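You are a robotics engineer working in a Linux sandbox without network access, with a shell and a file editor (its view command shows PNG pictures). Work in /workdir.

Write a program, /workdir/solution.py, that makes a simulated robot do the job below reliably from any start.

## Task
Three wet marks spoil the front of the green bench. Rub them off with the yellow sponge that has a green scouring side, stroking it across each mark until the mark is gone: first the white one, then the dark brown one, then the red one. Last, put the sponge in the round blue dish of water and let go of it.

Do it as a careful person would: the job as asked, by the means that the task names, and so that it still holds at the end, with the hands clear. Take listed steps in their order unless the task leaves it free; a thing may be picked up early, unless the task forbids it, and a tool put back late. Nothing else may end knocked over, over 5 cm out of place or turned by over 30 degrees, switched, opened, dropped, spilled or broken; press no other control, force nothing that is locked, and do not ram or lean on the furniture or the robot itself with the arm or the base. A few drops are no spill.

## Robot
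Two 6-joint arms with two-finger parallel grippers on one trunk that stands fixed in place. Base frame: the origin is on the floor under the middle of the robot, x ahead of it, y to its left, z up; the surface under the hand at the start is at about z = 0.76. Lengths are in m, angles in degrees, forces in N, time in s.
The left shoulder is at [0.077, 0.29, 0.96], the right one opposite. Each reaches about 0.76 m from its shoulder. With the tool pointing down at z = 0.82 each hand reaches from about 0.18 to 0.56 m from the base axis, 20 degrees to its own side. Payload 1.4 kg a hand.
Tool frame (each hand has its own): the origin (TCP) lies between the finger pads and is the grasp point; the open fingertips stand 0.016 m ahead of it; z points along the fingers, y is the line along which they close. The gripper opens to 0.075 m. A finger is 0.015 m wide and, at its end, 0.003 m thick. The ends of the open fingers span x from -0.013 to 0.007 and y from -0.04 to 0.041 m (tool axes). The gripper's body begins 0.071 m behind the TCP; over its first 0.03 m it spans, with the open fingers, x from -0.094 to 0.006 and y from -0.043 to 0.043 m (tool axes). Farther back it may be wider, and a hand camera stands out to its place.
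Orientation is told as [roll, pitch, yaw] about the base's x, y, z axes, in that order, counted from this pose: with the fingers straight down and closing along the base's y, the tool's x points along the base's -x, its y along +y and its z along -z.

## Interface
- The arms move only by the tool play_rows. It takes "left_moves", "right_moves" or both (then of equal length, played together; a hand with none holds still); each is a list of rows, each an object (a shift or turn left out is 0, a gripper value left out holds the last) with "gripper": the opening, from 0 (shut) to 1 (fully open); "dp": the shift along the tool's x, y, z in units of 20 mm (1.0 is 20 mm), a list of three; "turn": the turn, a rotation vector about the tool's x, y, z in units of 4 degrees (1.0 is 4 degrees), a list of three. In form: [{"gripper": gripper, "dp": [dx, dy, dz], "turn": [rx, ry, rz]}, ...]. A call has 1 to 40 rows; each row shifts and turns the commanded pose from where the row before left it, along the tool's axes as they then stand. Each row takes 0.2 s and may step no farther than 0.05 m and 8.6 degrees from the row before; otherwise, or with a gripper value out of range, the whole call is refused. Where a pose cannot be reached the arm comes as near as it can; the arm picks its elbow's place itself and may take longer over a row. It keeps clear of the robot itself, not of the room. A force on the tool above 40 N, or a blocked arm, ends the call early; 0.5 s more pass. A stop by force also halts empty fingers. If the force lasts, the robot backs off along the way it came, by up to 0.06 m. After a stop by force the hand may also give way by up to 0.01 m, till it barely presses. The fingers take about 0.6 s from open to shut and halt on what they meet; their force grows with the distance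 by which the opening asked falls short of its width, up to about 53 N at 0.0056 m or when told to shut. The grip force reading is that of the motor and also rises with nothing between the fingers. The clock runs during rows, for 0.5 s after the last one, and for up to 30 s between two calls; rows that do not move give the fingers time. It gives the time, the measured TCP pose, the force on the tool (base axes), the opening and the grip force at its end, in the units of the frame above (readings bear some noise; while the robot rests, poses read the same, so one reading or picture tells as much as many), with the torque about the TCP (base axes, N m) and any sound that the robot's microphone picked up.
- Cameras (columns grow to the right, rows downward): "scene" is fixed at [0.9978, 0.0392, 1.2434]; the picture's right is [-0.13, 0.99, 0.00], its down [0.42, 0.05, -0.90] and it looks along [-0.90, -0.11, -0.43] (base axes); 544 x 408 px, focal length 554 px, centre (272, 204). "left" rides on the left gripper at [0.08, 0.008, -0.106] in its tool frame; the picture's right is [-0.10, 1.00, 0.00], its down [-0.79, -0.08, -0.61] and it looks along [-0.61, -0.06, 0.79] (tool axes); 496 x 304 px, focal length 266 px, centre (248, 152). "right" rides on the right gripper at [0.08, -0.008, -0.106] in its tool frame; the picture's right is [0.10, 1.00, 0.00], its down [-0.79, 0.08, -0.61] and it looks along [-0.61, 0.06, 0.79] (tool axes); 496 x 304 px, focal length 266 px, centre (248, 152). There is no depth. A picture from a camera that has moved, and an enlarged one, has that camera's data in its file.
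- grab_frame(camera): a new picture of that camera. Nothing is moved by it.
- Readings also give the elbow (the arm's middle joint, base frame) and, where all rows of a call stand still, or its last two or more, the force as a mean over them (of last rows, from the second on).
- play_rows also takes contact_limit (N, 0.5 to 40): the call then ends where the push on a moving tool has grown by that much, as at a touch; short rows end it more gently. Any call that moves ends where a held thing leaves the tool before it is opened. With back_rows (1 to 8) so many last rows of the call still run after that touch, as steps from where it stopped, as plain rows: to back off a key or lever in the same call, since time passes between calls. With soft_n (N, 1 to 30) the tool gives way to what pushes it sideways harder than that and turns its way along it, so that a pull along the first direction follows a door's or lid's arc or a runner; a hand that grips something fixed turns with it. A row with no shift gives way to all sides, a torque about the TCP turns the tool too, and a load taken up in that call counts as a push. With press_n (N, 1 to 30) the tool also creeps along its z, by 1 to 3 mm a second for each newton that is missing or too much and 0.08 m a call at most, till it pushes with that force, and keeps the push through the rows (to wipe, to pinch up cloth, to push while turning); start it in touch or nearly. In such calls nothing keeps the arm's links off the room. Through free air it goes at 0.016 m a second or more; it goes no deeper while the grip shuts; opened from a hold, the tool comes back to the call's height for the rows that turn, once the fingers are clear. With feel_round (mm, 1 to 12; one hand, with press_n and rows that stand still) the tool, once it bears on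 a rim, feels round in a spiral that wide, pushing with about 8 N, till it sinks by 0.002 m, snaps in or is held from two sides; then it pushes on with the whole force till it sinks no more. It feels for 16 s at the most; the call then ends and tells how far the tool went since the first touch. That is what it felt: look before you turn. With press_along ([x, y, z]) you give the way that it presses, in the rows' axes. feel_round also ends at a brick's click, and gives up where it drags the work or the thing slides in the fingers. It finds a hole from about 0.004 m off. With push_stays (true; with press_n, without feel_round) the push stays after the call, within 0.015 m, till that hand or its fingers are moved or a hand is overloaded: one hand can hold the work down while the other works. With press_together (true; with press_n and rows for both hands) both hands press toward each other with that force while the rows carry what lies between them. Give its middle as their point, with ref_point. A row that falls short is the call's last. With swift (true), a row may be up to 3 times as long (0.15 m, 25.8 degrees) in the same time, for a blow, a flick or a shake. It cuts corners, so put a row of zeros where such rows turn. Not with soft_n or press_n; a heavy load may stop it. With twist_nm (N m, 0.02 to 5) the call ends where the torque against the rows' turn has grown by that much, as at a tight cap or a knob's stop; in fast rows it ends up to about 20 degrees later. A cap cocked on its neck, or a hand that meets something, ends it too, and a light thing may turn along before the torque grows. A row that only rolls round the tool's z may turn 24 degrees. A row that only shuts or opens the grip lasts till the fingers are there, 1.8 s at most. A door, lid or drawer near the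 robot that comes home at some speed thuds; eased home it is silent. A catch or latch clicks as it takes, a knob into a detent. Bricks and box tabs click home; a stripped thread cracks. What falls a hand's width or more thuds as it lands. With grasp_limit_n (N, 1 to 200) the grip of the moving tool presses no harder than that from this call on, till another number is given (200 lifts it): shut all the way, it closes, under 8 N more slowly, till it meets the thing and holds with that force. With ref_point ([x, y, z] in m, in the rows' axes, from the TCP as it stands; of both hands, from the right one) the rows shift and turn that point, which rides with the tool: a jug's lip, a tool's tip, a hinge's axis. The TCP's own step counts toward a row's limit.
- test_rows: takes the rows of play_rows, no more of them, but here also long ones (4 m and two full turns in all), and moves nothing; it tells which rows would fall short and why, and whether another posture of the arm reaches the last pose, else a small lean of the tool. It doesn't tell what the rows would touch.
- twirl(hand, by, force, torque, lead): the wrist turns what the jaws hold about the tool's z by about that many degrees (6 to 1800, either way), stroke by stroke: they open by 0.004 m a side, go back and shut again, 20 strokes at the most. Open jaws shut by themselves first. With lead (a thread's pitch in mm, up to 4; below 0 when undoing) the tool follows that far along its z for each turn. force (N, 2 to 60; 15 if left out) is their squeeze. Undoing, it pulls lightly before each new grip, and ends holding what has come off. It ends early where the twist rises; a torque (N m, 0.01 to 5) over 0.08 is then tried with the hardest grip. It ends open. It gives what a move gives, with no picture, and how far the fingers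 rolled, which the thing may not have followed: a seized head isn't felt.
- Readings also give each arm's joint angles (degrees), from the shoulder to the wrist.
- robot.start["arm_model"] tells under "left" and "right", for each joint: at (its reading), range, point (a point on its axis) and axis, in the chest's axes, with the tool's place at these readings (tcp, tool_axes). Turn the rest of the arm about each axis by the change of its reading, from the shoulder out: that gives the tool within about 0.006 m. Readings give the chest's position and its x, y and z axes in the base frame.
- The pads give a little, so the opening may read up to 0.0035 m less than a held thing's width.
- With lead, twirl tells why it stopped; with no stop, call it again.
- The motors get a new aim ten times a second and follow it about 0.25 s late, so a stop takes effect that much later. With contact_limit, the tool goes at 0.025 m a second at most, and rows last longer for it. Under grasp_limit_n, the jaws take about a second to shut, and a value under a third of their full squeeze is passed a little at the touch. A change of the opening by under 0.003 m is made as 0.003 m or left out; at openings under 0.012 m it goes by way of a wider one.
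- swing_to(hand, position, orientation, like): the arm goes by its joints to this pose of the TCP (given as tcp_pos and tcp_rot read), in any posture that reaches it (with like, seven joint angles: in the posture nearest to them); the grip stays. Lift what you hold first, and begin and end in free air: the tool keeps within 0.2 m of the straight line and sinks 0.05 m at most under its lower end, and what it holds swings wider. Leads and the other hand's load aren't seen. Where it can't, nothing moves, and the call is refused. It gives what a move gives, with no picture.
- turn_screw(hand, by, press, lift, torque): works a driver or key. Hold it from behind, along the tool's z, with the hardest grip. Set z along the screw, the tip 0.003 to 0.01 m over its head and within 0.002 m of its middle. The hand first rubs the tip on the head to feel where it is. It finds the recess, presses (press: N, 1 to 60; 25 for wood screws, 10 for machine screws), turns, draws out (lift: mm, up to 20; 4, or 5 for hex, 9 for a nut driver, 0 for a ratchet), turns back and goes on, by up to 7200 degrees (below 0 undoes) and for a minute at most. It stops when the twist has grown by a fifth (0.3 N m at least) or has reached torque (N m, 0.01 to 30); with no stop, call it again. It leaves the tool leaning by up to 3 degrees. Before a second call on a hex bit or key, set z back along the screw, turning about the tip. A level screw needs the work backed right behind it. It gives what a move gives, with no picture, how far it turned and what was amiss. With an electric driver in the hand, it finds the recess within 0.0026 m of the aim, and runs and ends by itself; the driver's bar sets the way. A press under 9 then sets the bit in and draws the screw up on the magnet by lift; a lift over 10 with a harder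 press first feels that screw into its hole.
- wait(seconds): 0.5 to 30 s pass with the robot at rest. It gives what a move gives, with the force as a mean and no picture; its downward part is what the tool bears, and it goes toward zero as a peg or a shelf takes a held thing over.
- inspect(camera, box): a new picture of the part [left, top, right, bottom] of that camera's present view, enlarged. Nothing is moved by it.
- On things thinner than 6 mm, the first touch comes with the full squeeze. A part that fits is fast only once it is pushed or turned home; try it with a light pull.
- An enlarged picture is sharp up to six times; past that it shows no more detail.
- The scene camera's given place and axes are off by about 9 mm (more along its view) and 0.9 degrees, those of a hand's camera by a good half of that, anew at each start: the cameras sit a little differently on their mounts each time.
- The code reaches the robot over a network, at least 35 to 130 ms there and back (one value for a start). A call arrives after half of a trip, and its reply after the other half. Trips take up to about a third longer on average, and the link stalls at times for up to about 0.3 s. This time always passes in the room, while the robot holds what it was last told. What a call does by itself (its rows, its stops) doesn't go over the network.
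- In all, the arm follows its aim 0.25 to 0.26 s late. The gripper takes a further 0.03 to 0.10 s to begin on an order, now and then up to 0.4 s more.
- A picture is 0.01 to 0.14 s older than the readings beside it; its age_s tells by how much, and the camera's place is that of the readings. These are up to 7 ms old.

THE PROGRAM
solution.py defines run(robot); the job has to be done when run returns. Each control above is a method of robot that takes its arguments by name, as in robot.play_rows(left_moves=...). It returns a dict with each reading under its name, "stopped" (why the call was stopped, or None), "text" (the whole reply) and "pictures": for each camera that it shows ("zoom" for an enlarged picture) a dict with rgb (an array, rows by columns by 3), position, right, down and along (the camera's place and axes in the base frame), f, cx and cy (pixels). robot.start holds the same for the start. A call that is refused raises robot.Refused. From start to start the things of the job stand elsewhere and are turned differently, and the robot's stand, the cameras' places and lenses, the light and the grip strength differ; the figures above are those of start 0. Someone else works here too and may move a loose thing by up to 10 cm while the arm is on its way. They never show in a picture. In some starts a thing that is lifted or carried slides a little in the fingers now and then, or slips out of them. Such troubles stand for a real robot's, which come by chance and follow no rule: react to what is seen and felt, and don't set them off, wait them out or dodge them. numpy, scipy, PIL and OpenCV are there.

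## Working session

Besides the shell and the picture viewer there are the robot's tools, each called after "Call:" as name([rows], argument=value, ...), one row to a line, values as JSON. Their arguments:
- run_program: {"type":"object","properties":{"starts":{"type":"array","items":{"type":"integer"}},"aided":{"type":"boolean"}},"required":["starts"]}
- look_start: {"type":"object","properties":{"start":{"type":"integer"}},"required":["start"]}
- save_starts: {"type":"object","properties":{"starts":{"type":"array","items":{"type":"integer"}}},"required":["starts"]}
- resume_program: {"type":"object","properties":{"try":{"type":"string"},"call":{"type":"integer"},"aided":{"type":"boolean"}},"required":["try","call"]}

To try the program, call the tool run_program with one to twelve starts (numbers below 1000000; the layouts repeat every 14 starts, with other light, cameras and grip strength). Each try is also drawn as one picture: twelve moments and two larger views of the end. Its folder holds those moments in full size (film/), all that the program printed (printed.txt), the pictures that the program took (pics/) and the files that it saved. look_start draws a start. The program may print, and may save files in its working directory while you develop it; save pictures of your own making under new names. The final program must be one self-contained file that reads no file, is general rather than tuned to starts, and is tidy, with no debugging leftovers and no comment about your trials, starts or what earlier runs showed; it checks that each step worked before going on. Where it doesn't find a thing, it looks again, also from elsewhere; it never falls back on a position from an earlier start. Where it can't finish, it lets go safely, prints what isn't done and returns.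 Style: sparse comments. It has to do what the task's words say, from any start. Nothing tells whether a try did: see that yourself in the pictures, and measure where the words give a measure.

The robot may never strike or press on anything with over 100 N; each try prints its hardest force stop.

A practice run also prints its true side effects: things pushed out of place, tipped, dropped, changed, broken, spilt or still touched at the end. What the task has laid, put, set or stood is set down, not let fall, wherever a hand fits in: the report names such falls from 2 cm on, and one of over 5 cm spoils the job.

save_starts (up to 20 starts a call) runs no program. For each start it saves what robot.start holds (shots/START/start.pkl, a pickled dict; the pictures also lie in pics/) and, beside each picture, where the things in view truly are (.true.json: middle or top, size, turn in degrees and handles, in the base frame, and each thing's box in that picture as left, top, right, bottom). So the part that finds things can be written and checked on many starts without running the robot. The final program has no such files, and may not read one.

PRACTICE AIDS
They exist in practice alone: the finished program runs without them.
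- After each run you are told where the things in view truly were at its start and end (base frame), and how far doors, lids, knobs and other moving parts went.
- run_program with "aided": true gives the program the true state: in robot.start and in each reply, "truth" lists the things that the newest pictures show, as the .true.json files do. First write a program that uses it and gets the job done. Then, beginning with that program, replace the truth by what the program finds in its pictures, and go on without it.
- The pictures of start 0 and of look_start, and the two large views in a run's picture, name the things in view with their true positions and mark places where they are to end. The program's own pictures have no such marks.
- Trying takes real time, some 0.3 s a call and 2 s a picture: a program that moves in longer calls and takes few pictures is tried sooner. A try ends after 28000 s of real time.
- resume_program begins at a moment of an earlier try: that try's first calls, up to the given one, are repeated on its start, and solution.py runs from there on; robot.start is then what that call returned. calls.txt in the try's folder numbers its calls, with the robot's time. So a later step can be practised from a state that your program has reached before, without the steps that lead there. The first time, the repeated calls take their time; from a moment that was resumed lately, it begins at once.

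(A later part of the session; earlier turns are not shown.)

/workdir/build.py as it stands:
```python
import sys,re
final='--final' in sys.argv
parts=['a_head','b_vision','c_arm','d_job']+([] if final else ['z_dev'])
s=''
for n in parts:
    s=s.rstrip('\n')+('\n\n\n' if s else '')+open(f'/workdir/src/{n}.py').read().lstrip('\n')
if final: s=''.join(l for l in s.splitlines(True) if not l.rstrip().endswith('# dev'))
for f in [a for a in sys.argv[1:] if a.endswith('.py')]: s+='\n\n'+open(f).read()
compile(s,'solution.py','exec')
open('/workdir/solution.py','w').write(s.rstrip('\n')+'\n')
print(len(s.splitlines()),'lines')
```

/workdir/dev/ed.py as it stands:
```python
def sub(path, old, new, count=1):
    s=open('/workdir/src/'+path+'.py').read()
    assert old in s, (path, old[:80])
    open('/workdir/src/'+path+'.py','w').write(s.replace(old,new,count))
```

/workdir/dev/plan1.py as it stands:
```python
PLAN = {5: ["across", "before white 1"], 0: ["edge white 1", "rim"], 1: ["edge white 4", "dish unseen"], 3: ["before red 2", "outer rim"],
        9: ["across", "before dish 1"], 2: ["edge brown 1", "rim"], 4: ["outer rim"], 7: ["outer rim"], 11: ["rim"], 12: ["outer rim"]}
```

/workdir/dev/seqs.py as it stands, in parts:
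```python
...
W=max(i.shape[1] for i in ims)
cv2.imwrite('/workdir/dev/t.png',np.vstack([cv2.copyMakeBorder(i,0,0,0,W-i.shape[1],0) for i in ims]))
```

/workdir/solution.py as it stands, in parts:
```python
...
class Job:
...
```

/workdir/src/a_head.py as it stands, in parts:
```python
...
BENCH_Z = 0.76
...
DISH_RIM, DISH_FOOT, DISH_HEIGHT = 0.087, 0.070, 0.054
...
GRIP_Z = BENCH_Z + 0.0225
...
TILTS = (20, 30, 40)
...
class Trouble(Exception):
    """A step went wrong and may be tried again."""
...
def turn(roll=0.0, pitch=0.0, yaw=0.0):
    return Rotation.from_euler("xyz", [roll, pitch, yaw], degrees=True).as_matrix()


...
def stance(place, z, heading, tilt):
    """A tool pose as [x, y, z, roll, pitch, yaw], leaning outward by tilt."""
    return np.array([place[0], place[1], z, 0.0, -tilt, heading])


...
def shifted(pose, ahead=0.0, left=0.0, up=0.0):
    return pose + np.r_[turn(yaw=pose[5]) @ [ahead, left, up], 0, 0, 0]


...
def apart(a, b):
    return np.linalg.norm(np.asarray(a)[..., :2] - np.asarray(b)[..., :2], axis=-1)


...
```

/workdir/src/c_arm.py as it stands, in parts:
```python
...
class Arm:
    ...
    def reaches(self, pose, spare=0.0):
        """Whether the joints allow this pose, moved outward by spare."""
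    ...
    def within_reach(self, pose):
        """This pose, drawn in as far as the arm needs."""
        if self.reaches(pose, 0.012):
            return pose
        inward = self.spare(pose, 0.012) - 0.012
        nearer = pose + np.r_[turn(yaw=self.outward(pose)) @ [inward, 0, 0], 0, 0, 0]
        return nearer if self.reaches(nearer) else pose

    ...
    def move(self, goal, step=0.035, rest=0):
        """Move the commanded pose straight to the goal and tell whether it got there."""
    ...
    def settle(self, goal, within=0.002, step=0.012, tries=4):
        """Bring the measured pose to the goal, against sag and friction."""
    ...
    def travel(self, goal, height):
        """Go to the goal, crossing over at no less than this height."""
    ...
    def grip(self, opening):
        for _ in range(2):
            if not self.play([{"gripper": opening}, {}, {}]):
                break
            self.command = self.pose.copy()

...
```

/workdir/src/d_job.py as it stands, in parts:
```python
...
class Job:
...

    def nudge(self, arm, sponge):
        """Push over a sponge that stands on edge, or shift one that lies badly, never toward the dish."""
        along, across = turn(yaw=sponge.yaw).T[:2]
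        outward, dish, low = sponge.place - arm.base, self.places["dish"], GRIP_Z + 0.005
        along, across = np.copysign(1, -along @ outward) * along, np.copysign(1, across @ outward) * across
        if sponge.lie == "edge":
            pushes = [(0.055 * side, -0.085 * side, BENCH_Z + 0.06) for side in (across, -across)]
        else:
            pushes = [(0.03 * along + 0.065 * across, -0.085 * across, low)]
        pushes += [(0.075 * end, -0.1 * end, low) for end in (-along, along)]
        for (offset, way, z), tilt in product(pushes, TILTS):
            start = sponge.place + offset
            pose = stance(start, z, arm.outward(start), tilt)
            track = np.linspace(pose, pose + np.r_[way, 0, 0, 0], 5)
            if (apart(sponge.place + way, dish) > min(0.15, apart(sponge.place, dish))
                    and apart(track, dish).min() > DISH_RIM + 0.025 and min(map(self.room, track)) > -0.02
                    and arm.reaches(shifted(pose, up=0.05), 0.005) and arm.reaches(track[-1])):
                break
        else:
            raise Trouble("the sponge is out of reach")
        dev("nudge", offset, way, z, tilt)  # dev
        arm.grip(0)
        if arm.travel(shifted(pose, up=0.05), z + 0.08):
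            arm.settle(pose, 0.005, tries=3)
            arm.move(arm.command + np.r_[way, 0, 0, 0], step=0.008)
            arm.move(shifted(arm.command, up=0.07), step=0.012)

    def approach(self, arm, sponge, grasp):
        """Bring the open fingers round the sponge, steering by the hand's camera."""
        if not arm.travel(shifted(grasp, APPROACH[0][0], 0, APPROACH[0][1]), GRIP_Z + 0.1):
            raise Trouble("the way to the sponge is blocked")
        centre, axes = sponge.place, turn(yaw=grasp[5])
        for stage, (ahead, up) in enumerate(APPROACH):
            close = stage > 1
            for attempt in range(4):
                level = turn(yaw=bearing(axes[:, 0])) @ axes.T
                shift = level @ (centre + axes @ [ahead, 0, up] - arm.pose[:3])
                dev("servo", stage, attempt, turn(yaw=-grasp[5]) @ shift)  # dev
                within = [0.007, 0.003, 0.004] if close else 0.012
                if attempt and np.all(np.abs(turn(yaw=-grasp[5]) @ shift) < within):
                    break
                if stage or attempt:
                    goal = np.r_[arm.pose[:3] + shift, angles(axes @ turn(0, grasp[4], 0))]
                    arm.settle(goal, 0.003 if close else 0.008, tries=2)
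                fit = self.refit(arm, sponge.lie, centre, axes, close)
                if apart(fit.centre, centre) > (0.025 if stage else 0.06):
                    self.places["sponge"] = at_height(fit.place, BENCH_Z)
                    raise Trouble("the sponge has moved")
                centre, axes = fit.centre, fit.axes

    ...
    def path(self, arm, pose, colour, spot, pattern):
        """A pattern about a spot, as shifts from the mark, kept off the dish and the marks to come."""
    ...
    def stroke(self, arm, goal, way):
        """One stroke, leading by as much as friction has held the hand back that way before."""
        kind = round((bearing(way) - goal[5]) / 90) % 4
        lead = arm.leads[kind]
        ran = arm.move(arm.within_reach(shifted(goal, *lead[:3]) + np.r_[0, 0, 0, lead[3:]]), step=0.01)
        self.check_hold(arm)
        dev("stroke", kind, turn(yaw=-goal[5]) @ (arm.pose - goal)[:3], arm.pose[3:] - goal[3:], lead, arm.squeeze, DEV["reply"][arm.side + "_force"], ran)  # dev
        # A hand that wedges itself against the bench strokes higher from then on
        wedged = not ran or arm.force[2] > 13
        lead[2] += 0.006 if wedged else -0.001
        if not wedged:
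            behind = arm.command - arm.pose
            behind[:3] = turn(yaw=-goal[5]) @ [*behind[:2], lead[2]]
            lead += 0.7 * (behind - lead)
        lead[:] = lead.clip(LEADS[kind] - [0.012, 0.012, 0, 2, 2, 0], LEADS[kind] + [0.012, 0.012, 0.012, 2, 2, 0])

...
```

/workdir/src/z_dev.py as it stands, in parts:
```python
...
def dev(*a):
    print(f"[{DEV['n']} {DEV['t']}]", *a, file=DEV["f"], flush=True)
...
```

View /tmp/pat.png

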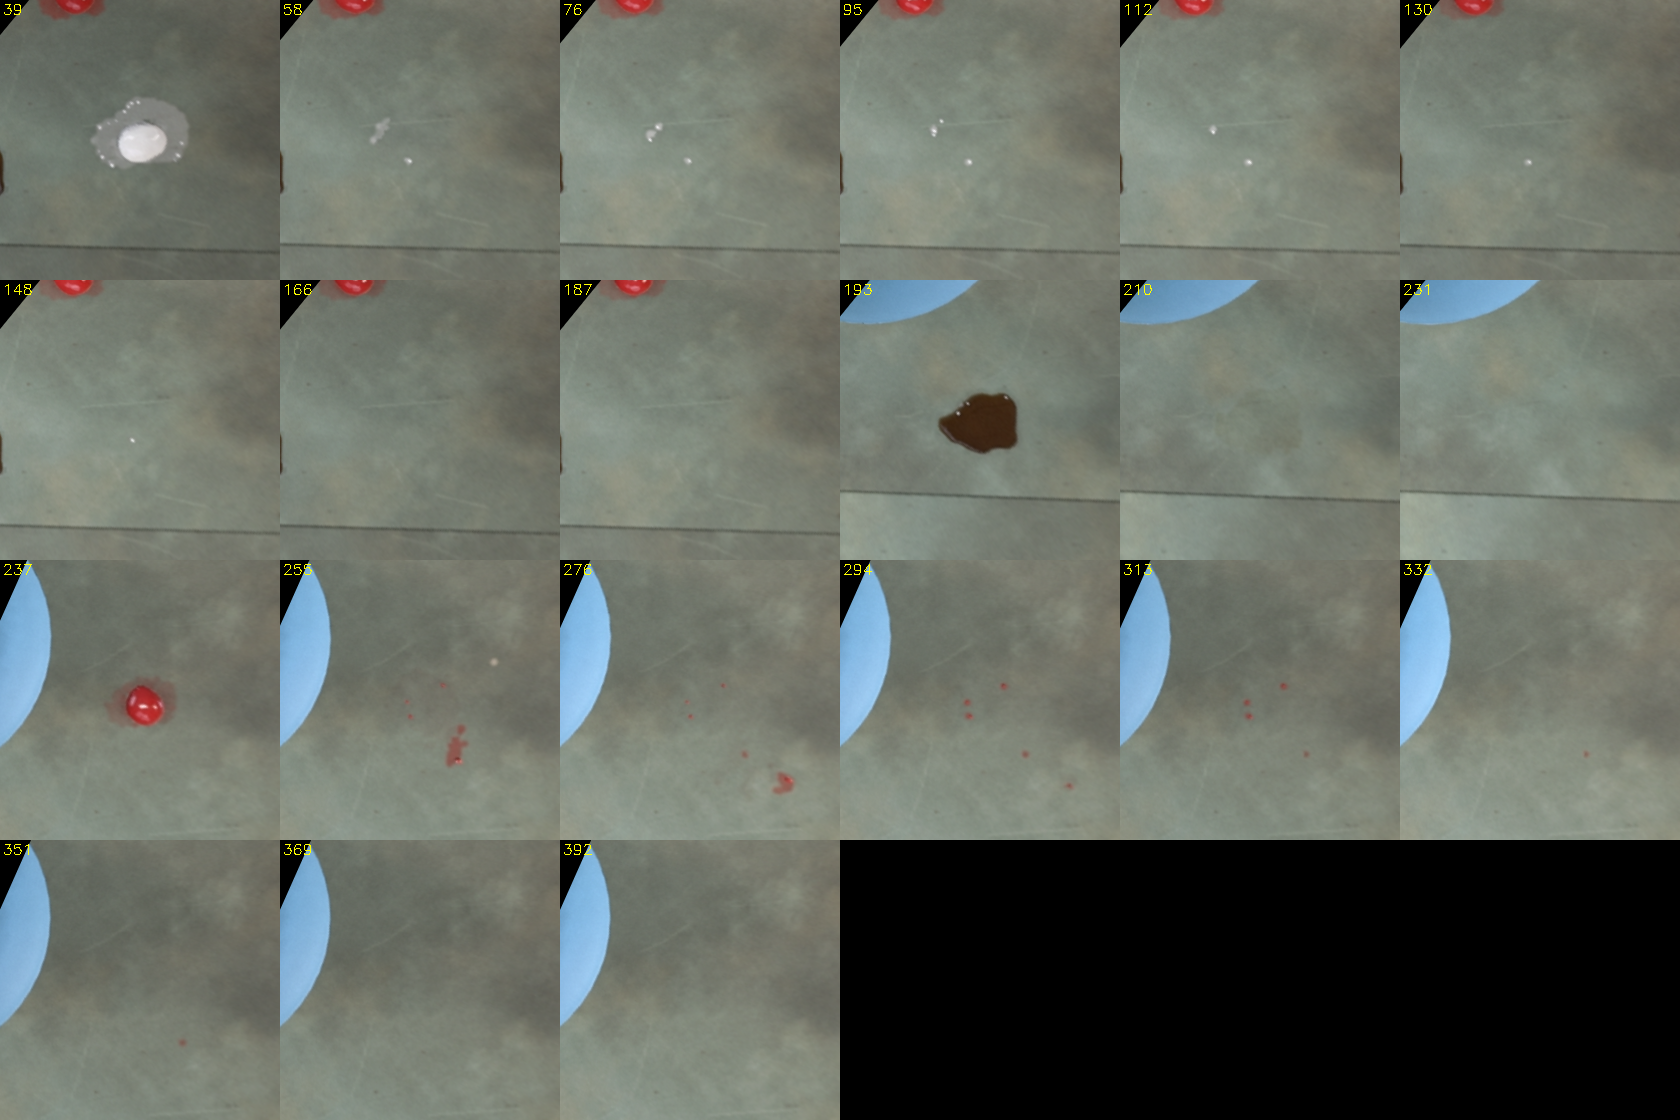

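```bash
cd /workdir && cat dev/strokes.py; python - <<'EOF'
import re,glob,numpy as np
rows=[]
for d in sorted(glob.glob('runs/02[89]_*')+glob.glob('runs/03[013]_*')):
    pose=None
    for l in open(d+'/log.txt'):
        a=[np.array(x.replace(',',' ').split(),float) for x in re.findall(r'\[([-\d\s.,e]+)\]',l)]
        if ' touch ' in l: pose=a[1]; side=1 if 'left' in l else -1; lagz=a[2][2]; k=0
        m=re.search(r'stroke (\d)',l)
        if m and pose is not None:
            k+=1
            r=np.hypot(pose[0]-.077,pose[1]-.29*side)
            out=np.degrees(np.arctan2(pose[1]-.29*side,pose[0]-.077))
            rows.append((d[5:],int(m[1]),r,-pose[4],pose[2],a[1][0],a[2][1],a[3][0],a[3][2],a[4][2],'False' in l,pose[5]-out))
F=[r for r in rows if r[1]==0]
A=np.array([r[2:] for r in F],float)
print(len(F))
for lo,hi in ((.25,.38),(.38,.43),(.43,.48),(.48,.53),(.53,.65)):
    for t in (20,30,40):
        s=A[(A[:,0]>=lo)&(A[:,0]<hi)&(abs(A[:,1]-t)<5)]
        if len(s): print(lo,hi,t,len(s),'fz med',np.median(s[:,7]),'p90',np.percentile(s[:,7],90).round(1),'pitch>2.5',(s[:,4]>2.5).mean().round(2),'stops',s[:,8].sum())
for r in F:
    if r[10] or r[9]>15: print(r[0],*np.round(r[2:],3))
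EOF
```

```text
import sys,re,numpy as np
def arr(s): return np.array(s.replace(',',' ').split(),float)
for d in sys.argv[1:]:
    hold=None; H=[]
    for l in open(d+'/log.txt'):
        m=re.search(r'(gripped|touch) (\w+) \[(.*?)\].*rel \[(.*?)\]',l)
        if m:
            if m.group(1)=='gripped': hold={'side':m.group(2),'tilt':arr(m.group(3))[4],'rel':[],'f':[],'lag':[],'fb':[]}; H.append(hold)
            hold['rel'].append(arr(m.group(4)))
        m=re.search(r'stroke (\d) \[(.*?)\] \[(.*?)\] \[(.*?)\] (\S+) \[(.*?)\]',l)
        if m:
            f=np.linalg.norm(arr(m.group(6)))
            if m.group(1)=='0': hold['f'].append(f); hold['lag'].append(-arr(m.group(2))[0])
            else: hold['fb'].append(f)
    for h in H:
        r=np.array(h['rel'])*1000
        print(d[5:].ljust(14),h['side'].ljust(5),f"tilt {h['tilt']:5.1f} relz first {r[0,2]:5.1f} last {r[-1,2]:5.1f} relx {r[0,0]:5.1f} {r[-1,0]:5.1f} jump {np.abs(np.diff(r,axis=0)).max() if len(r)>1 else 0:4.1f}",
              f"fwd F med {np.median(h['f']):4.1f} max {max(h['f']):4.1f} lag med {1000*np.median(h['lag']):4.1f} max {1000*max(h['lag']):4.1f} other F max {max(h['fb']):4.1f}" if h['f'] else '')
759
0.25 0.38 30 2 fz med 19.4 p90 20.0 pitch>2.5 1.0 stops 0.0
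0.25 0.38 40 8 fz med 15.5 p90 27.8 pitch>2.5 0.88 stops 4.0
0.38 0.43 30 16 fz med 9.05 p90 10.3 pitch>2.5 0.44 stops 0.0
0.38 0.43 40 42 fz med 10.9 p90 24.6 pitch>2.5 0.36 stops 2.0
0.43 0.48 30 54 fz med 8.25 p90 9.5 pitch>2.5 0.26 stops 0.0
0.43 0.48 40 124 fz med 7.4 p90 9.7 pitch>2.5 0.07 stops 2.0
0.48 0.53 30 42 fz med 6.85 p90 8.6 pitch>2.5 0.05 stops 0.0
0.48 0.53 40 105 fz med 6.2 p90 7.7 pitch>2.5 0.06 stops 0.0
0.53 0.65 30 38 fz med 5.2 p90 6.0 pitch>2.5 0.0 stops 0.0
0.53 0.65 40 298 fz med 5.1 p90 6.2 pitch>2.5 0.0 stops 0.0
029_start197 0.375 43.4 0.797 -0.031 7.5 0.006 0.005 27.5 0.0 -6.633
029_start197 0.375 43.4 0.797 -0.024 6.4 0.008 0.005 28.6 0.0 -6.633
030_start225 0.492 40.3 0.795 -0.03 7.7 -0.0 0.005 16.2 0.0 1.011
030_start225 0.492 40.3 0.795 -0.03 8.5 0.008 0.005 19.0 0.0 1.011
030_start225 0.492 40.9 0.794 -0.028 8.1 0.008 0.005 18.0 0.0 0.901
030_start225 0.431 40.6 0.796 -0.048 11.0 -0.003 0.005 21.3 0.0 -0.65
030_start225 0.431 40.6 0.796 -0.043 11.3 0.008 0.005 26.0 0.0 -0.65
030_start225 0.426 40.9 0.795 -0.043 11.4 0.008 0.005 24.1 0.0 1.56
030_start225 0.426 40.9 0.795 -0.04 10.9 0.008 0.005 26.3 0.0 1.56
030_start225 0.429 41.0 0.795 -0.045 11.7 0.008 0.005 26.5 0.0 -1.738
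030_start225 0.429 41.0 0.795 -0.041 11.3 0.008 0.005 27.2 0.0 -1.738
030_start227 0.4 38.4 0.781 -0.04 8.5 -0.004 0.005 24.7 0.0 0.079
030_start227 0.4 38.4 0.781 -0.037 10.1 0.008 0.005 28.8 0.0 0.079
030_start227 0.372 37.8 0.777 -0.041 8.3 0.008 0.005 6.5 1.0 1.033
030_start227 0.372 37.8 0.777 -0.033 4.7 0.008 0.005 6.1 1.0 1.033
030_start227 0.363 39.7 0.776 -0.033 2.5 0.008 0.005 6.9 1.0 0.598
030_start227 0.363 39.7 0.776 -0.031 3.0 0.008 0.005 8.6 1.0 0.598
030_start227 0.4 38.7 0.776 -0.038 6.0 0.008 0.005 5.6 1.0 -0.604
030_start227 0.4 38.7 0.776 -0.032 6.5 0.008 0.005 6.0 1.0 -0.604
030_start237 0.355 26.3 0.775 -0.02 5.9 0.008 0.005 18.6 0.0 0.634
030_start237 0.355 26.3 0.775 -0.02 5.9 0.008 0.005 20.2 0.0 0.634
031_start225 0.491 40.7 0.795 -0.034 8.1 0.001 0.005 16.1 0.0 2.403
031_start225 0.433 41.1 0.793 -0.046 11.1 -0.002 0.005 25.7 0.0 -0.225
031_start225 0.433 41.1 0.793 -0.041 9.7 -0.002 0.011 21.7 0.0 -0.225
031_start225 0.421 40.7 0.794 -0.042 10.1 -0.002 0.017 15.5 0.0 -1.709
031_start225 0.428 40.8 0.794 -0.047 11.9 0.008 0.016 20.7 0.0 -0.962
031_start225 0.428 40.8 0.794 -0.037 10.3 0.008 0.017 18.7 0.0 -0.962
031_start227 0.405 39.5 0.781 -0.016 3.3 -0.005 0.005 17.4 0.0 -0.057
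031_start227 0.381 39.4 0.778 -0.018 4.1 0.002 0.01 23.0 0.0 -1.123
031_start227 0.371 40.3 0.776 -0.022 5.7 0.005 0.015 25.3 0.0 -1.885
031_start227 0.371 40.3 0.776 -0.017 4.8 0.005 0.017 22.4 0.0 -1.885
033_start231 0.476 39.6 0.788 -0.023 4.8 0.005 0.005 2.6 1.0 -4.052
033_start231 0.476 39.6 0.788 -0.008 2.8 0.005 0.011 20.2 0.0 -4.052
033_start231 0.45 40.4 0.785 -0.035 6.8 0.002 0.013 2.6 1.0 -0.929
033_start231 0.47 41.1 0.786 -0.018 4.8 0.006 0.011 17.7 0.0 0.158
```

```bash
cd /workdir && cat > /tmp/e2.py <<'EOF'
import sys; sys.path.insert(0,'/workdir/dev')
from ed import sub
s=open('/workdir/src/d_job.py').read()
a=s.index('    def nudge(self'); b=s.index('    def approach(self')
new='''    def nudge(self, arm, sponge):
        """Push over a sponge on edge, or draw round one that lies badly, never toward the dish."""
        along, across = turn(yaw=sponge.yaw).T[:2]
        outward, dish = sponge.place - arm.base, self.places["dish"]
        along, across = np.copysign(1, -along @ outward) * along, np.copysign(1, across @ outward) * across
        aim, z = (0 * along, BENCH_Z + 0.06) if sponge.lie == "edge" else (0.03 * along, GRIP_Z + 0.005)
        for swing, tilt in product((0, 180, 30, -30, 150, -150, 60, -60, 120, -120), TILTS):
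            side = turn(yaw=swing) @ across
            start, end = sponge.place + aim + np.outer([0.06 + 0.035 * abs(side @ along), -0.025], side)
            track = [stance(p, z, arm.outward(start), tilt) for p in np.linspace(start, end, 5)]
            if (apart(sponge.place - 0.07 * side, dish) > min(0.15, apart(sponge.place, dish))
                    and apart(track, dish).min() > DISH_RIM + 0.025 and min(map(self.room, track)) > -0.02
                    and arm.reaches(shifted(track[0], up=0.05), 0.005) and arm.reaches(track[-1])):
                break
        else:
            raise Trouble("the sponge is out of reach")
        dev("nudge", swing, tilt, track[0], track[-1])  # dev
        arm.grip(0)
        if arm.travel(shifted(track[0], up=0.05), z + 0.08):
            arm.settle(track[0], 0.005, tries=3)
            arm.move(arm.command + track[-1] - track[0], step=0.008)
            arm.move(shifted(arm.command, up=0.07), step=0.012)

'''
open('/workdir/src/d_job.py','w').write(s[:a]+new+s[b:])
sub('d_job','''        ran = arm.move(arm.within_reach(shifted(goal, *lead[:3]) + np.r_[0, 0, 0, lead[3:]]), step=0.01)
''','''        end = arm.within_reach(shifted(goal, *lead[:3]) + np.r_[0, 0, 0, lead[3:]])
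        if end[2] > arm.command[2] + 0.01:
            arm.move(np.r_[arm.command[:2], end[2], arm.command[3:]], step=0.01)
        ran = arm.move(end, step=0.01)
''')
sub('d_job','''        wedged = not ran or arm.force[2] > 13
''','''        wedged = not ran or arm.force[2] > 13 or (kind == 0 and arm.pose[4] - goal[4] > 3)
''')
sub('d_job','''LEADS[kind] + [0.012, 0.012, 0.012, 2, 2, 0])''','''LEADS[kind] + [0.012, 0.012, 0.02, 2, 2, 0])''')
EOF
python /tmp/e2.py && python build.py dev/plan1.py dev/inject.py
```

```text
1462 lines
```

Call:
run_program(starts=[231,225,227,224], aided=true)

```text
start 231: the program ran to its end; ended at 694 s after 546 calls; force stops 0; side effects: none; picture: runs/034_start231/film.png
truly, at the start (base frame, m): sponge middle [0.504, 0.185, 0.776]; blue water dish middle [0.391, -0.133, 0.787], turned -170.0 degrees
truly, at the end (base frame, m): sponge middle [0.43, -0.012, 0.795]; blue water dish middle [0.391, -0.133, 0.787], turned -170.0 degrees
done: white
done: brown
done: red
inject outer rim
setback: the sponge is not in the hand
setback: the sponge is out of reach
setback: the sponge is out of reach
setback: the sponge is out of reach
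setback: the sponge is out of reach
setback: the sponge is out of reach
setback: the sponge was not where it was last seen
setback: the sponge was not where it was last seen
setback: the sponge is out of reach
setback: the sponge is out of reach
setback: the sponge is out of reach
setback: the sponge is out of reach
setback: the sponge is out of reach
setback: the sponge is out of reach
setback: the sponge is out of reach
setback: the sponge is out of reach
setback: the sponge is out of reach
setback: the sponge is out of reach
setback: the sponge is out of reach
setback: the sponge is out of reach
not done: ['dish']

start 225: the program ran to its end; ended at 377 s after 334 calls; force stops 0; side effects: none; picture: runs/034_start225/film.png
truly, at the start (base frame, m): sponge middle [0.448, 0.219, 0.776]; blue water dish middle [0.351, -0.161, 0.787], turned 25.0 degrees
truly, at the end (base frame, m): sponge middle [0.353, -0.155, 0.78]; blue water dish middle [0.351, -0.161, 0.787], turned 25.0 degrees
inject edge white 4
setback: the sponge is not in the hand
done: white
done: brown
done: red
inject dish unseen
done: dish

start 227: the program ran to its end; ended at 443 s after 376 calls; force stops 0; side effects: none; picture: runs/034_start227/film.png
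truly, at the start (base frame, m): sponge middle [0.445, 0.256, 0.776]; blue water dish middle [0.395, -0.204, 0.787], turned 124.0 degrees
truly, at the end (base frame, m): sponge middle [0.397, -0.205, 0.78]; blue water dish middle [0.395, -0.205, 0.787], turned 124.0 degrees
done: white
done: brown
inject before red 2
setback: the sponge is not in the hand
done: red
inject outer rim
setback: the sponge is not in the hand
done: dish

start 224: the program ran to its end; ended at 409 s after 352 calls; force stops 0; side effects: none; picture: runs/034_start224/film.png
truly, at the start (base frame, m): sponge middle [0.444, 0.137, 0.776]; blue water dish middle [0.368, -0.168, 0.787], turned 0.0 degrees
truly, at the end (base frame, m): sponge middle [0.38, -0.155, 0.78]; blue water dish middle [0.368, -0.168, 0.787], turned 0.0 degrees
inject edge white 1
setback: the sponge is not in the hand
done: white
done: brown
done: red
inject rim
setback: the sponge is not in the hand
done: dish
```

```bash
cd /workdir && grep -A200 "INJECT outer" runs/034_start231/log.txt | grep -v -E "servo|stroke|lowering" | cut -c1-220 | head -20; grep -E "survey" runs/034_start231/log.txt | cut -c1-300; tail -1 runs/034_start231/states.txt | cut -c1-600; for s in 231 225 227; do echo $s; grep "stroke 0" runs/034_start$s/log.txt | cut -c1-170 | tail -14; done
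```

```text
[222 249.6] INJECT outer rim
[228 256.4] lost left [  0.3811  -0.1345   0.8763  -0.2    -40.5    -54.1   ] err [-0.0007  0.0023  0.0011] 0.0303 0.1 sponge [0.43, -0.012, 0.795] zs [0.777 0.777 0.812 0.812] rel [-0.0706  0.1114 -0.0813] dish-sponge [
[228 256.4] TROUBLE the sponge is not in the hand
[235 265.7] in dish 0.0 0.16546664236237696
[238 269.2] share [('sponge', 'left', 0.13, 0.13), ('dish', 'left', 0.0, 0.0)]
[243 277.6] pick left edge [ 0.4301 -0.0466  0.7911] 111.83404554036086 0.03595190528383291 [  0.4301  -0.0466   0.7825   0.     -30.     -68.166 ]
[243 277.6] TROUBLE the sponge is out of reach
[249 285.0] in dish 0.0 0.16613895422471503
[252 288.6] share [('sponge', 'left', 0.13, 0.13), ('dish', 'left', 0.0, 0.0)]
[257 297.0] pick left edge [ 0.4295 -0.0461  0.7911] 112.96605857327053 0.0359519052838328 [  0.4295  -0.0461   0.7825   0.     -30.     -67.0339]
[257 297.0] TROUBLE the sponge is out of reach
[263 304.4] in dish 0.0 0.16522018643522984
[266 307.8] share [('sponge', 'left', 0.13, 0.13), ('dish', 'left', 0.0, 0.0)]
[271 316.3] pick left edge [ 0.4302 -0.0467  0.7911] 112.70442287621864 0.03595190528383291 [  0.4302  -0.0467   0.7825   0.     -30.     -67.2956]
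[271 316.3] TROUBLE the sponge is out of reach
[277 323.7] in dish 0.0 0.1657398121980126
[283 330.5] share [('sponge', 'left', 0.13, 0.13), ('dish', 'left', 0.0, 0.0)]
[287 337.8] pick left edge [ 0.4319 -0.0461  0.7911] 116.1006755817594 0.0359519052838328 [  0.4319  -0.0461   0.7825   0.     -30.     -63.8993]
[287 337.8] TROUBLE the sponge is out of reach
[293 345.2] in dish 0.0 0.16623994147768836
[9 9.7] survey {'white': array([0.5505, 0.0892, 0.76  ]), 'brown': array([ 0.5739, -0.0284,  0.76  ]), 'red': array([0.4471, 0.0438, 0.76  ]), 'sponge': array([0.505 , 0.1779, 0.76  ]), 'dish': array([ 0.3834, -0.1384,  0.76  ])}
[330 393.9] survey {'sponge': array([ 0.4369, -0.0298,  0.76  ]), 'dish': array([ 0.3799, -0.1354,  0.76  ])}
[359 433.8] survey {'sponge': array([ 0.4276, -0.0266,  0.76  ]), 'dish': array([ 0.3814, -0.1481,  0.76  ])}
515 {"todo": ["dish"], "places": {"white": [0.5505217004237254, 0.08917764875635903, 0.76], "brown": [0.5738617151769471, -0.028410214710580577, 0.76], "red": [0.44711240423660575, 0.04380079427240868, 0.76], "sponge": [0.42913102914450263, -0.04552839144364261, 0.76], "dish": [0.38340555182405156, -0.13835079153719165, 0.76]}, "dish_in_scene": [0.38999066928846254, -0.12867874208967944, 0.8140000000000001], "rubbed": {"white": 3, "brown": 2, "red": 3}, "holder": null, "lie": "flat", "arms": [{"command": [0.3844897588339876, 0.038388435997776985, 0.8945861933048714, 0.0, -19.999999999999993, -
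231
[76 78.2] stroke 0 [ 0.0025 -0.0029  0.0237] [-0.2    -0.5    -0.0466] [-0.0019 -0.002   0.005  -0.42    1.23    0.    ] 10.9 [-7.9, 4.4, 4.5] True
[78 83.1] stroke 0 [-0.0001 -0.0015  0.0234] [-0.1     0.1    -0.0466] [-0.0037 -0.      0.005  -0.28    1.58    0.    ] 11.2 [-11.5, 5.0, 5.6] True
[99 102.8] stroke 0 [0.0002 0.0019 0.0211] [ 0.4     0.1    -0.4466] [-0.0036  0.001   0.005  -0.21    1.51    0.    ] 10.5 [-11.4, 3.3, 4.9] True
[103 110.0] stroke 0 [ 0.0005 -0.0023  0.0209] [-0.4     0.     -0.1466] [-0.0037 -0.0003  0.005  -0.49    1.44    0.    ] 10.8 [-8.4, 3.1, 5.7] True
[124 132.0] stroke 0 [0.0036 0.0026 0.0284] [ 0.3    -0.4    -0.0194] [-0.0041  0.0013  0.005  -0.21    1.44    0.    ] 10.7 [-13.8, 8.2, 4.7] True
[126 136.5] stroke 0 [-0.0002  0.0014  0.0245] [ 0.3     0.     -0.0194] [-0.0066 -0.0005  0.005  -0.42    1.72    0.    ] 10.8 [-8.2, 5.0, 3.9] True
[143 157.3] stroke 0 [0.0007 0.0015 0.0225] [ 0.2     0.     -0.0194] [-0.0064 -0.0014  0.005  -0.63    1.72    0.    ] 10.9 [-13.1, 8.6, 4.5] True
[147 164.8] stroke 0 [-0.0018 -0.0025  0.022 ] [-0.4     0.3    -0.1194] [-0.0069 -0.0025  0.005  -0.77    1.72    0.    ] 9.6 [-12.3, 7.0, 4.1] True
[169 187.5] stroke 0 [-0.0035 -0.0016  0.0164] [ 0.1     0.9    -0.1217] [-0.0057 -0.0007  0.005  -0.49    1.51    0.    ] 11.6 [-8.1, 6.7, 8.0] True
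[171 192.4] stroke 0 [-0.0008 -0.0011  0.0159] [-0.1     0.4     0.0783] [-0.0032  0.0004  0.005  -0.56    0.88    0.    ] 11.6 [-7.8, 5.5, 8.0] True
[187 208.8] stroke 0 [-0.004   0.0001  0.0159] [ 0.      0.7    -0.2217] [-0.0026  0.0012  0.005  -0.49    0.6     0.    ] 11.8 [-7.9, 4.7, 9.1] True
[189 214.0] stroke 0 [0.0016 0.0006 0.0165] [ 0.1    -0.5    -0.0217] [ 0.0002  0.0011  0.005  -0.49    0.11    0.    ] 11.5 [-6.8, 4.5, 9.6] True
[212 235.6] stroke 0 [ 0.0027 -0.0029  0.0189] [-0.8    -0.8    -0.1217] [-0.0009  0.0008  0.005  -0.56    0.46    0.    ] 11.5 [-3.6, 1.2, 6.8] True
[216 243.2] stroke 0 [-0.0006  0.0008  0.0176] [-0.3     0.2     0.0783] [-0.0028  0.0028  0.005  -0.      1.02    0.    ] 11.3 [-2.7, 1.9, 7.7] True
225
[138 146.6] stroke 0 [ 0.0011 -0.0007  0.018 ] [-0.2    -0.4     0.0457] [-0.      0.0025  0.005   0.63    0.32    0.    ] 13.7 [-7.4, 2.8, 6.3] True
[142 153.9] stroke 0 [-0.0005 -0.0005  0.0174] [ 0.     -0.2     0.2457] [-0.0008  0.003   0.005   0.77    0.6     0.    ] 13.6 [-8.5, 3.8, 5.8] True
[163 177.4] stroke 0 [0.0027 0.0016 0.0228] [ 0.6    -0.4    -0.0338] [-0.0004  0.0033  0.005   0.77    0.74    0.    ] 13.3 [-10.5, 7.3, 5.0] True
[165 182.3] stroke 0 [0.0009 0.0029 0.0218] [ 0.6     0.1    -0.0338] [-0.0023  0.0022  0.005   0.35    1.02    0.    ] 13.4 [-9.2, 6.8, 6.3] True
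[182 200.8] stroke 0 [ 0.0006 -0.0003  0.0226] [ 0.2    -0.4    -0.1338] [-0.003   0.0002  0.005  -0.07    0.95    0.    ] 12.9 [-7.5, 6.5, 4.4] True
[186 208.1] stroke 0 [-0.0003 -0.0011  0.0225] [-0.4     0.2    -0.1338] [-0.0034  0.0004  0.005  -0.21    1.23    0.    ] 13.0 [-8.9, 6.7, 5.4] True
[210 232.6] stroke 0 [-0.0101  0.0013  0.0151] [-0.4     2.3     0.1471] [-0.0032  0.0012  0.005   0.07    1.09    0.    ] 14.5 [-7.4, 5.5, 9.5] True
[212 237.4] stroke 0 [-0.0288  0.0011  0.0109] [-0.3     6.8     0.2471] [0.0038 0.0003 0.005  0.35   0.     0.    ] 14.5 [-12.7, 13.6, 24.1] True
[231 256.1] stroke 0 [-0.0006  0.003   0.0185] [-0.1     0.6     0.2471] [0.0038 0.0003 0.011  0.35   0.     0.    ] 13.3 [-4.2, 4.8, 6.0] True
[234 262.1] stroke 0 [0.0004 0.0012 0.0185] [0.4    0.2    0.1471] [ 0.0042 -0.0018  0.01    0.42    0.      0.    ] 14.0 [-2.9, 2.9, 5.9] True
[251 279.7] stroke 0 [-0.0019  0.0003  0.0157] [-0.2     1.3     0.3471] [ 0.0039 -0.0027  0.009   0.14    0.      0.    ] 14.5 [-5.3, 5.6, 7.4] True
[254 285.7] stroke 0 [-0.0371  0.0005  0.0098] [-0.2     9.2     1.4471] [ 0.0053 -0.0029  0.008   0.28    0.      0.    ] 14.7 [-17.4, 14.8, 28.9] True
[273 305.9] stroke 0 [0.0038 0.0041 0.0203] [ 1.      0.1    -0.1529] [ 0.0053 -0.0029  0.014   0.28    0.      0.    ] 13.6 [-4.1, 4.9, 5.4] True
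[278 314.7] stroke 0 [-0.0016  0.0006  0.0194] [-0.4     0.3     0.4471] [ 0.0026 -0.0057  0.013  -0.42    0.      0.    ] 13.5 [-4.5, 5.4, 5.6] True
227
[109 119.8] stroke 0 [-0.0013  0.0005  0.0164] [ 0.1     0.5    -0.2967] [-0.002  -0.0007  0.005  -0.28    1.09    0.    ] 12.3 [-10.9, 3.9, 7.4] True
[111 124.8] stroke 0 [ 0.0002 -0.0005  0.0158] [0.     0.1    0.0033] [-0.0011 -0.001   0.005  -0.35    0.74    0.    ] 12.7 [-8.1, 3.4, 7.3] True
[129 144.2] stroke 0 [ 0.0016 -0.0017  0.0169] [-0.6    -0.6     0.1033] [-0.0012 -0.0007  0.005  -0.35    0.67    0.    ] 12.7 [-9.5, 3.4, 6.9] True
[133 151.7] stroke 0 [-0.0014 -0.0012  0.0169] [-0.2     0.      0.2033] [-0.0023  0.0006  0.005   0.07    1.09    0.    ] 12.2 [-8.0, 3.2, 7.3] True
[154 173.7] stroke 0 [0.0031 0.0026 0.0201] [ 0.2    -0.3     0.0347] [-0.0014  0.0014  0.005   0.21    1.09    0.    ] 12.2 [-8.0, 6.3, 7.0] True
[156 178.8] stroke 0 [-0.      0.0011  0.0198] [0.4    0.     0.0347] [-0.0036 -0.0004  0.005   0.07    1.3     0.    ] 11.6 [-7.5, 4.5, 4.8] True
[173 197.8] stroke 0 [0.0014 0.0001 0.0196] [ 0.     -0.3    -0.0653] [-0.0035 -0.0012  0.005  -0.21    1.3     0.    ] 12.0 [-4.8, 3.4, 4.3] True
[177 205.2] stroke 0 [-0.0002 -0.0012  0.019 ] [-0.2     0.      0.1347] [-0.0045 -0.0013  0.005  -0.21    1.51    0.    ] 11.5 [-7.0, 4.5, 5.7] True
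[235 263.4] stroke 0 [-0.031  -0.001   0.0157] [-0.1     6.8    -0.0723] [-0.0044 -0.0005  0.005  -0.07    1.51    0.    ] 12.9 [-12.5, 5.7, 23.0] True
[238 269.4] stroke 0 [-0.0329 -0.0007  0.0159] [-0.1     6.9     0.1277] [-0.0044 -0.0005  0.011  -0.07    1.51    0.    ] 12.3 [-14.8, 9.4, 22.5] True
[258 289.7] stroke 0 [-0.0302  0.0005  0.0182] [-0.1     6.3     0.0277] [-0.0044 -0.0005  0.017  -0.07    1.51    0.    ] 12.4 [-11.7, 7.6, 18.6] True
[261 295.9] stroke 0 [-0.0142  0.0003  0.022 ] [-0.2     3.3    -0.0723] [-0.0044 -0.0005  0.023  -0.07    1.51    0.    ] 12.1 [-5.7, 4.1, 7.4] True
[280 316.0] stroke 0 [-0.0081  0.0023  0.0254] [ 0.8     1.9    -0.0723] [-0.0044 -0.0005  0.025  -0.07    1.51    0.    ] 10.5 [-5.1, 2.9, 5.1] True
[285 325.2] stroke 0 [-0.0041  0.001   0.0247] [0.     0.8    0.2277] [ 0.0012 -0.002   0.024  -0.63    0.18    0.    ] 11.1 [-1.0, 2.3, 4.0] True
```

```bash
cd /workdir && cat > /tmp/e3.py <<'EOF'
import sys; sys.path.insert(0,'/workdir/dev')
from ed import sub
sub('d_job','''            if (apart(sponge.place - 0.07 * side, dish) > min(0.15, apart(sponge.place, dish))
                    and apart(track, dish).min() > DISH_RIM + 0.025 and min(map(self.room, track)) > -0.02
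                    and arm.reaches(shifted(track[0], up=0.05), 0.005) and arm.reaches(track[-1])):
''','''            if (apart(sponge.place - 0.07 * side, dish) > min(0.15, gap)
                    and apart(track, dish).min() > min(DISH_RIM + 0.025, gap - 0.008)
                    and min(map(self.room, track)) > -0.02
                    and arm.reaches(shifted(track[0], up=0.05), 0.005) and arm.reaches(track[-1])):
''')
sub('d_job','''        outward, dish = sponge.place - arm.base, self.places["dish"]
''','''        outward, dish = sponge.place - arm.base, self.places["dish"]
        gap = apart(sponge.place, dish)
''')
sub('d_job','''lead[2] += 0.006 if wedged else -0.001''','''lead[2] += 0.008 if wedged else -0.0005''')
EOF
python /tmp/e3.py && python build.py && python - <<'EOF'
import pickle,numpy as np,glob,types
import solution as S
from solution import *
st=pickle.load(open(sorted(glob.glob('shots/*/start.pkl'))[0],'rb'))
class R: start=st
job=Job(R); job.places={'dish':np.array([.3834,-.1384,.76])}
arm=job.arms[0]
place=np.array([.4301,-.0466,.791]); yaw=111.8
along, across = turn(yaw=yaw).T[:2]; outward=place-arm.base; dish=job.places['dish']
along, across = np.copysign(1, -along @ outward) * along, np.copysign(1, across @ outward) * across
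print(apart(place,dish))
for swing, tilt in product((0, 180, 30, -30, 150, -150, 60, -60, 120, -120), TILTS):
    side = turn(yaw=swing) @ across
    start, end = place + np.outer([0.06 + 0.035 * abs(side @ along), -0.025], side)
    track = [stance(p, .82, arm.outward(start), tilt) for p in np.linspace(start, end, 5)]
    print(swing,tilt,side[:2].round(2),apart(place-.07*side,dish).round(3),apart(track,dish).min().round(3),min(map(job.room,track)).round(3),arm.reaches(shifted(track[0], up=0.05), 0.005),arm.reaches(track[-1]))
EOF
```

```text
1408 lines
0.1029957766124417
0 20 [0.93 0.37] 0.068 0.086 0.057 True True
0 30 [0.93 0.37] 0.068 0.086 0.044 True True
0 40 [0.93 0.37] 0.068 0.086 0.047 True True
180 20 [-0.93 -0.37] 0.162 0.07 0.057 True True
180 30 [-0.93 -0.37] 0.162 0.07 0.053 True True
180 40 [-0.93 -0.37] 0.162 0.07 0.047 True True
30 20 [0.62 0.79] 0.037 0.079 0.057 True True
30 30 [0.62 0.79] 0.037 0.079 0.044 True True
30 40 [0.62 0.79] 0.037 0.079 0.034 True True
-30 20 [ 0.99 -0.14] 0.104 0.098 0.057 False True
-30 30 [ 0.99 -0.14] 0.104 0.098 0.044 True True
-30 40 [ 0.99 -0.14] 0.104 0.098 0.029 True True
150 20 [-0.99  0.14] 0.142 0.098 0.057 True True
150 30 [-0.99  0.14] 0.142 0.098 0.049 True True
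150 40 [-0.99  0.14] 0.142 0.098 0.047 True True
-150 20 [-0.62 -0.79] 0.172 0.031 0.057 True True
-150 30 [-0.62 -0.79] 0.172 0.031 0.044 True True
-150 40 [-0.62 -0.79] 0.172 0.031 0.027 True True
60 20 [0.14 0.99] 0.043 0.08 0.057 True True
60 30 [0.14 0.99] 0.043 0.08 0.044 True True
60 40 [0.14 0.99] 0.043 0.08 0.023 True True
-60 20 [ 0.79 -0.62] 0.135 0.102 0.057 False True
-60 30 [ 0.79 -0.62] 0.135 0.102 0.044 False True
-60 40 [ 0.79 -0.62] 0.135 0.102 0.02 True True
120 20 [-0.79  0.62] 0.113 0.101 0.057 True True
120 30 [-0.79  0.62] 0.113 0.101 0.044 True True
120 40 [-0.79  0.62] 0.113 0.101 0.038 True True
-120 20 [-0.14 -0.99] 0.171 0.034 0.057 False True
-120 30 [-0.14 -0.99] 0.171 0.034 0.044 True True
-120 40 [-0.14 -0.99] 0.171 0.034 0.02 True True
```

```bash
cd /workdir && python - <<'EOF'
import sys; sys.path.insert(0,'/workdir/dev')
from ed import sub
sub('d_job','min(0.15, gap)','min(0.15, gap + 0.02)')
EOF
python build.py dev/plan1.py dev/inject.py
```

```text
1464 lines
```

Call:
run_program(starts=[231,229], aided=true)

```text
start 231: the program ran to its end; ended at 1429 s after 1253 calls; force stops 0; side effects: sponge on the floor; picture: runs/035_start231/film.png
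truly, at the start (base frame, m): sponge middle [0.504, 0.185, 0.776]; blue water dish middle [0.391, -0.133, 0.787], turned -170.0 degrees
truly, at the end (base frame, m): blue water dish middle [0.391, -0.133, 0.787], turned -170.0 degrees
done: white
done: brown
done: red
inject outer rim
setback: the sponge is not in the hand
setback: could not find: sponge
setback: could not find: sponge
setback: could not find: sponge
setback: could not find: sponge
setback: could not find: sponge
setback: could not find: sponge
setback: could not find: sponge
setback: could not find: sponge
setback: could not find: sponge
setback: could not find: sponge
setback: could not find: sponge
setback: could not find: sponge
setback: could not find: sponge
setback: could not find: sponge
setback: could not find: sponge
setback: could not find: sponge
setback: could not find: sponge
setback: could not find: sponge
setback: could not find: sponge
not done: ['dish']

start 229: the program ran to its end; ended at 451 s after 373 calls; force stops 0; side effects: none; picture: runs/035_start229/film.png
truly, at the start (base frame, m): sponge middle [0.511, 0.193, 0.776]; blue water dish middle [0.465, -0.211, 0.787], turned 89.0 degrees
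truly, at the end (base frame, m): sponge middle [0.468, -0.205, 0.78]; blue water dish middle [0.471, -0.21, 0.787], turned 89.0 degrees
inject across
setback: the sponge lay badly for taking
inject before white 1
setback: the sponge is not in the hand
done: white
done: brown
done: red
done: dish
```

```bash
cd /workdir && grep -A200 "INJECT outer" runs/035_start231/log.txt | grep -v -E "servo|stroke|lowering" | cut -c1-260 | head -14; grep -B12 "INJECT outer" runs/035_start231/log.txt | grep -E "touch|overlap" | cut -c1-250
```

```text
[252 289.4] INJECT outer rim
[254 292.7] EXTRA {'heard': 'thud, thud'}
[258 296.1] lost left [  0.3792  -0.1371   0.8828  -1.4    -39.7    -53.7   ] err [-0.0018 -0.0009  0.006 ] 0.0296 0.1 sponge [0.506, 0.109, 0.016] zs [0.029 0.029 0.029 0.029] rel [-0.1233  0.2479 -0.8668] dish-sponge [-0.115 -0.242]
[258 296.1] TROUBLE the sponge is not in the hand
[265 305.5] in dish 0.0 None
[283 324.0] survey {'dish': array([ 0.3823, -0.1415,  0.76  ])}
[284 326.9] STOP left None ['left hand out of reach, approached as far as the arm can: row 10 (row 10: joint 4 at its end (1 is at the shoulder); short by 0.007 m and 3.0 degrees)'] [  0.3057   0.1626   1.0637   0.     -27.8876 -28.4956] [  0.3968   0.2338   1
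[284 326.9] EXTRA {'left hand out of reach, approached as far as the arm can': 'row 10 (row 10: joint 4 at its end (1 is at the shoulder); short by 0.007 m and 3.0 degrees)'}
[288 330.9] STOP left None ['left hand out of reach, approached as far as the arm can: row 4 (row 4: joint 4 at its end (1 is at the shoulder); short by 0.01 m and 7.0 degrees)'] [  0.4239   0.1778   1.0782   0.     -20.2234 -14.0362] [  0.4121   0.1539   1.07
[288 330.9] EXTRA {'left hand out of reach, approached as far as the arm can': 'row 4 (row 4: joint 4 at its end (1 is at the shoulder); short by 0.01 m and 7.0 degrees)'}
[290 333.7] STOP right None ['right hand out of reach, approached as far as the arm can: row 10 (row 10: joint 4 at its end (1 is at the shoulder); short by 0.007 m and 3.0 degrees)'] [  0.3057  -0.1626   1.0637   0.     -27.8876  28.4956] [  0.3925  -0.2352  
[290 333.7] EXTRA {'right hand out of reach, approached as far as the arm can': 'row 10 (row 10: joint 4 at its end (1 is at the shoulder); short by 0.007 m and 3.0 degrees)'}
[294 338.0] STOP right None ['right hand out of reach, approached as far as the arm can: row 5 (row 5: joint 4 at its end (1 is at the shoulder); short by 0.011 m and 7.0 degrees)'] [  0.4275  -0.1765   1.0782   0.     -20.2234  14.0362] [  0.4026  -0.1484   1
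[294 338.0] EXTRA {'right hand out of reach, approached as far as the arm can': 'row 5 (row 5: joint 4 at its end (1 is at the shoulder); short by 0.011 m and 7.0 degrees)'}
[251 286.1] overlap 0.91 9.9 0.032
```

View /workdir/runs/035_start231/film.png

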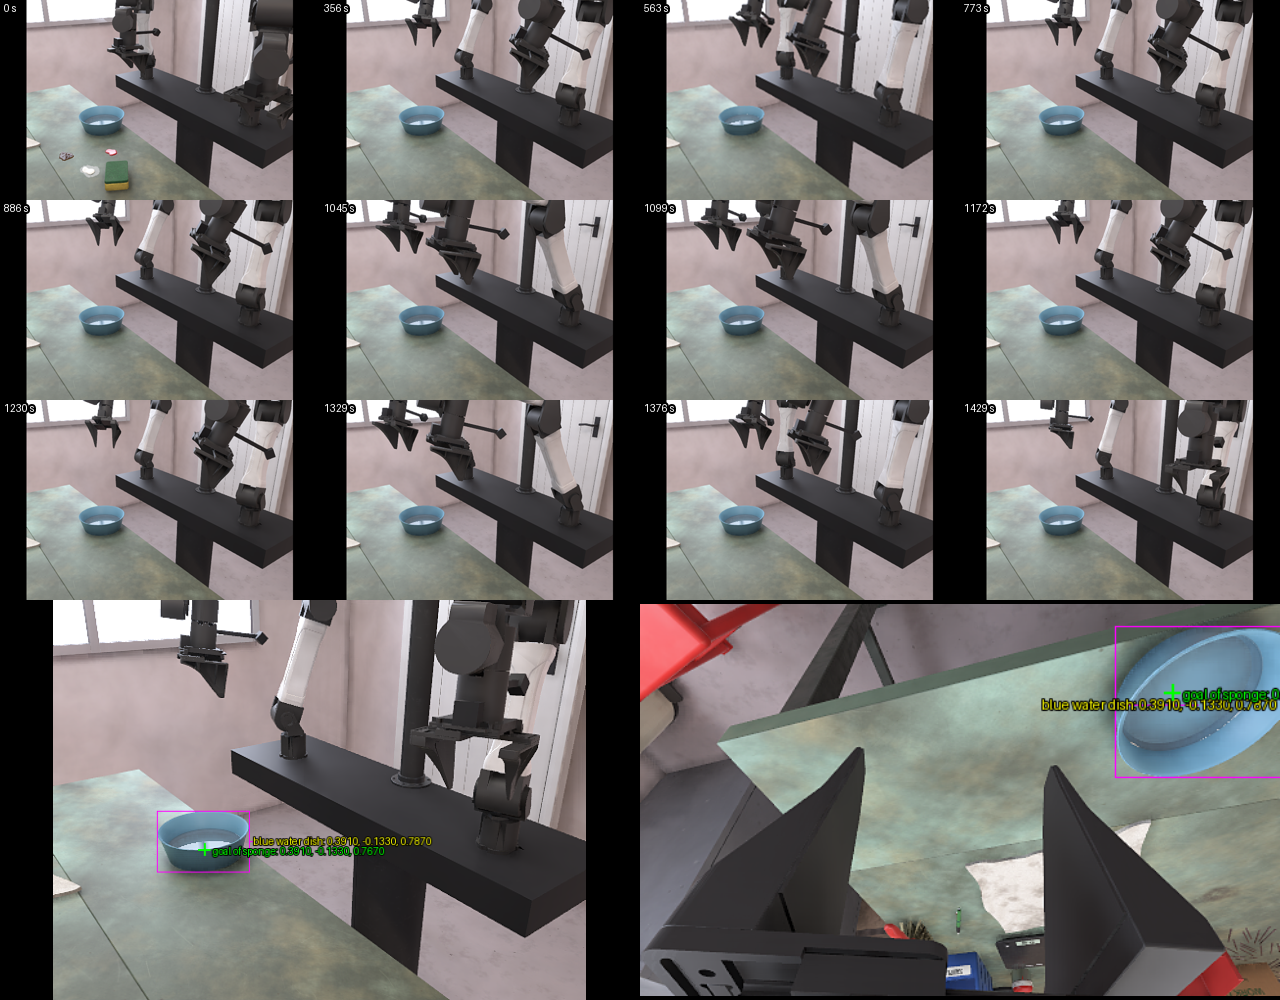

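```bash
cd /workdir && ls dev; grep -n "" runs/034_start231/calls.txt | sed -n 222,236p | cut -c1-160; cut -d' ' -f1 runs/034_start231/states.txt | tr '\n' ' '; grep -l states.txt dev/*.py
```

```text
__pycache__
bench.py
cal1.py
cal2.py
cal3.py
cling.py
cling2.py
dbg.py
ed.py
ev_held.py
ev_marks.py
ev_scene.py
exp.py
exp_t.py
held.py
inject.py
lib.py
load.py
m_a.png
m_b.png
m_c.png
m_d.png
m_e.png
mk.sh
mkexp.sh
mont.py
old
pat.py
pics.py
plan1.py
probe.py
reach.py
rect.png
rect.py
res.py
seqs.py
snag.py
solution_010.py
stain.py
strokes.py
t.png
t2.png
t3.png
tab.py
tile.py
tips.py
tl.py
tv.py
vis.py
222:222 249.6 s play_rows
223:223 251.4 s play_rows
224:224 252.9 s play_rows
225:225 253.7 s play_rows
226:226 255.0 s play_rows
227:227 256.4 s play_rows
228:228 256.4 s grab_frame
229:229 258.0 s play_rows
230:230 258.0 s grab_frame
231:231 259.0 s play_rows
232:232 262.9 s play_rows
233:233 265.7 s play_rows
234:234 265.8 s grab_frame
235:235 265.9 s inspect
236:236 268.2 s play_rows
0 106 150 219 228 243 257 271 287 301 330 359 373 387 401 415 429 443 457 471 485 501 515 
```

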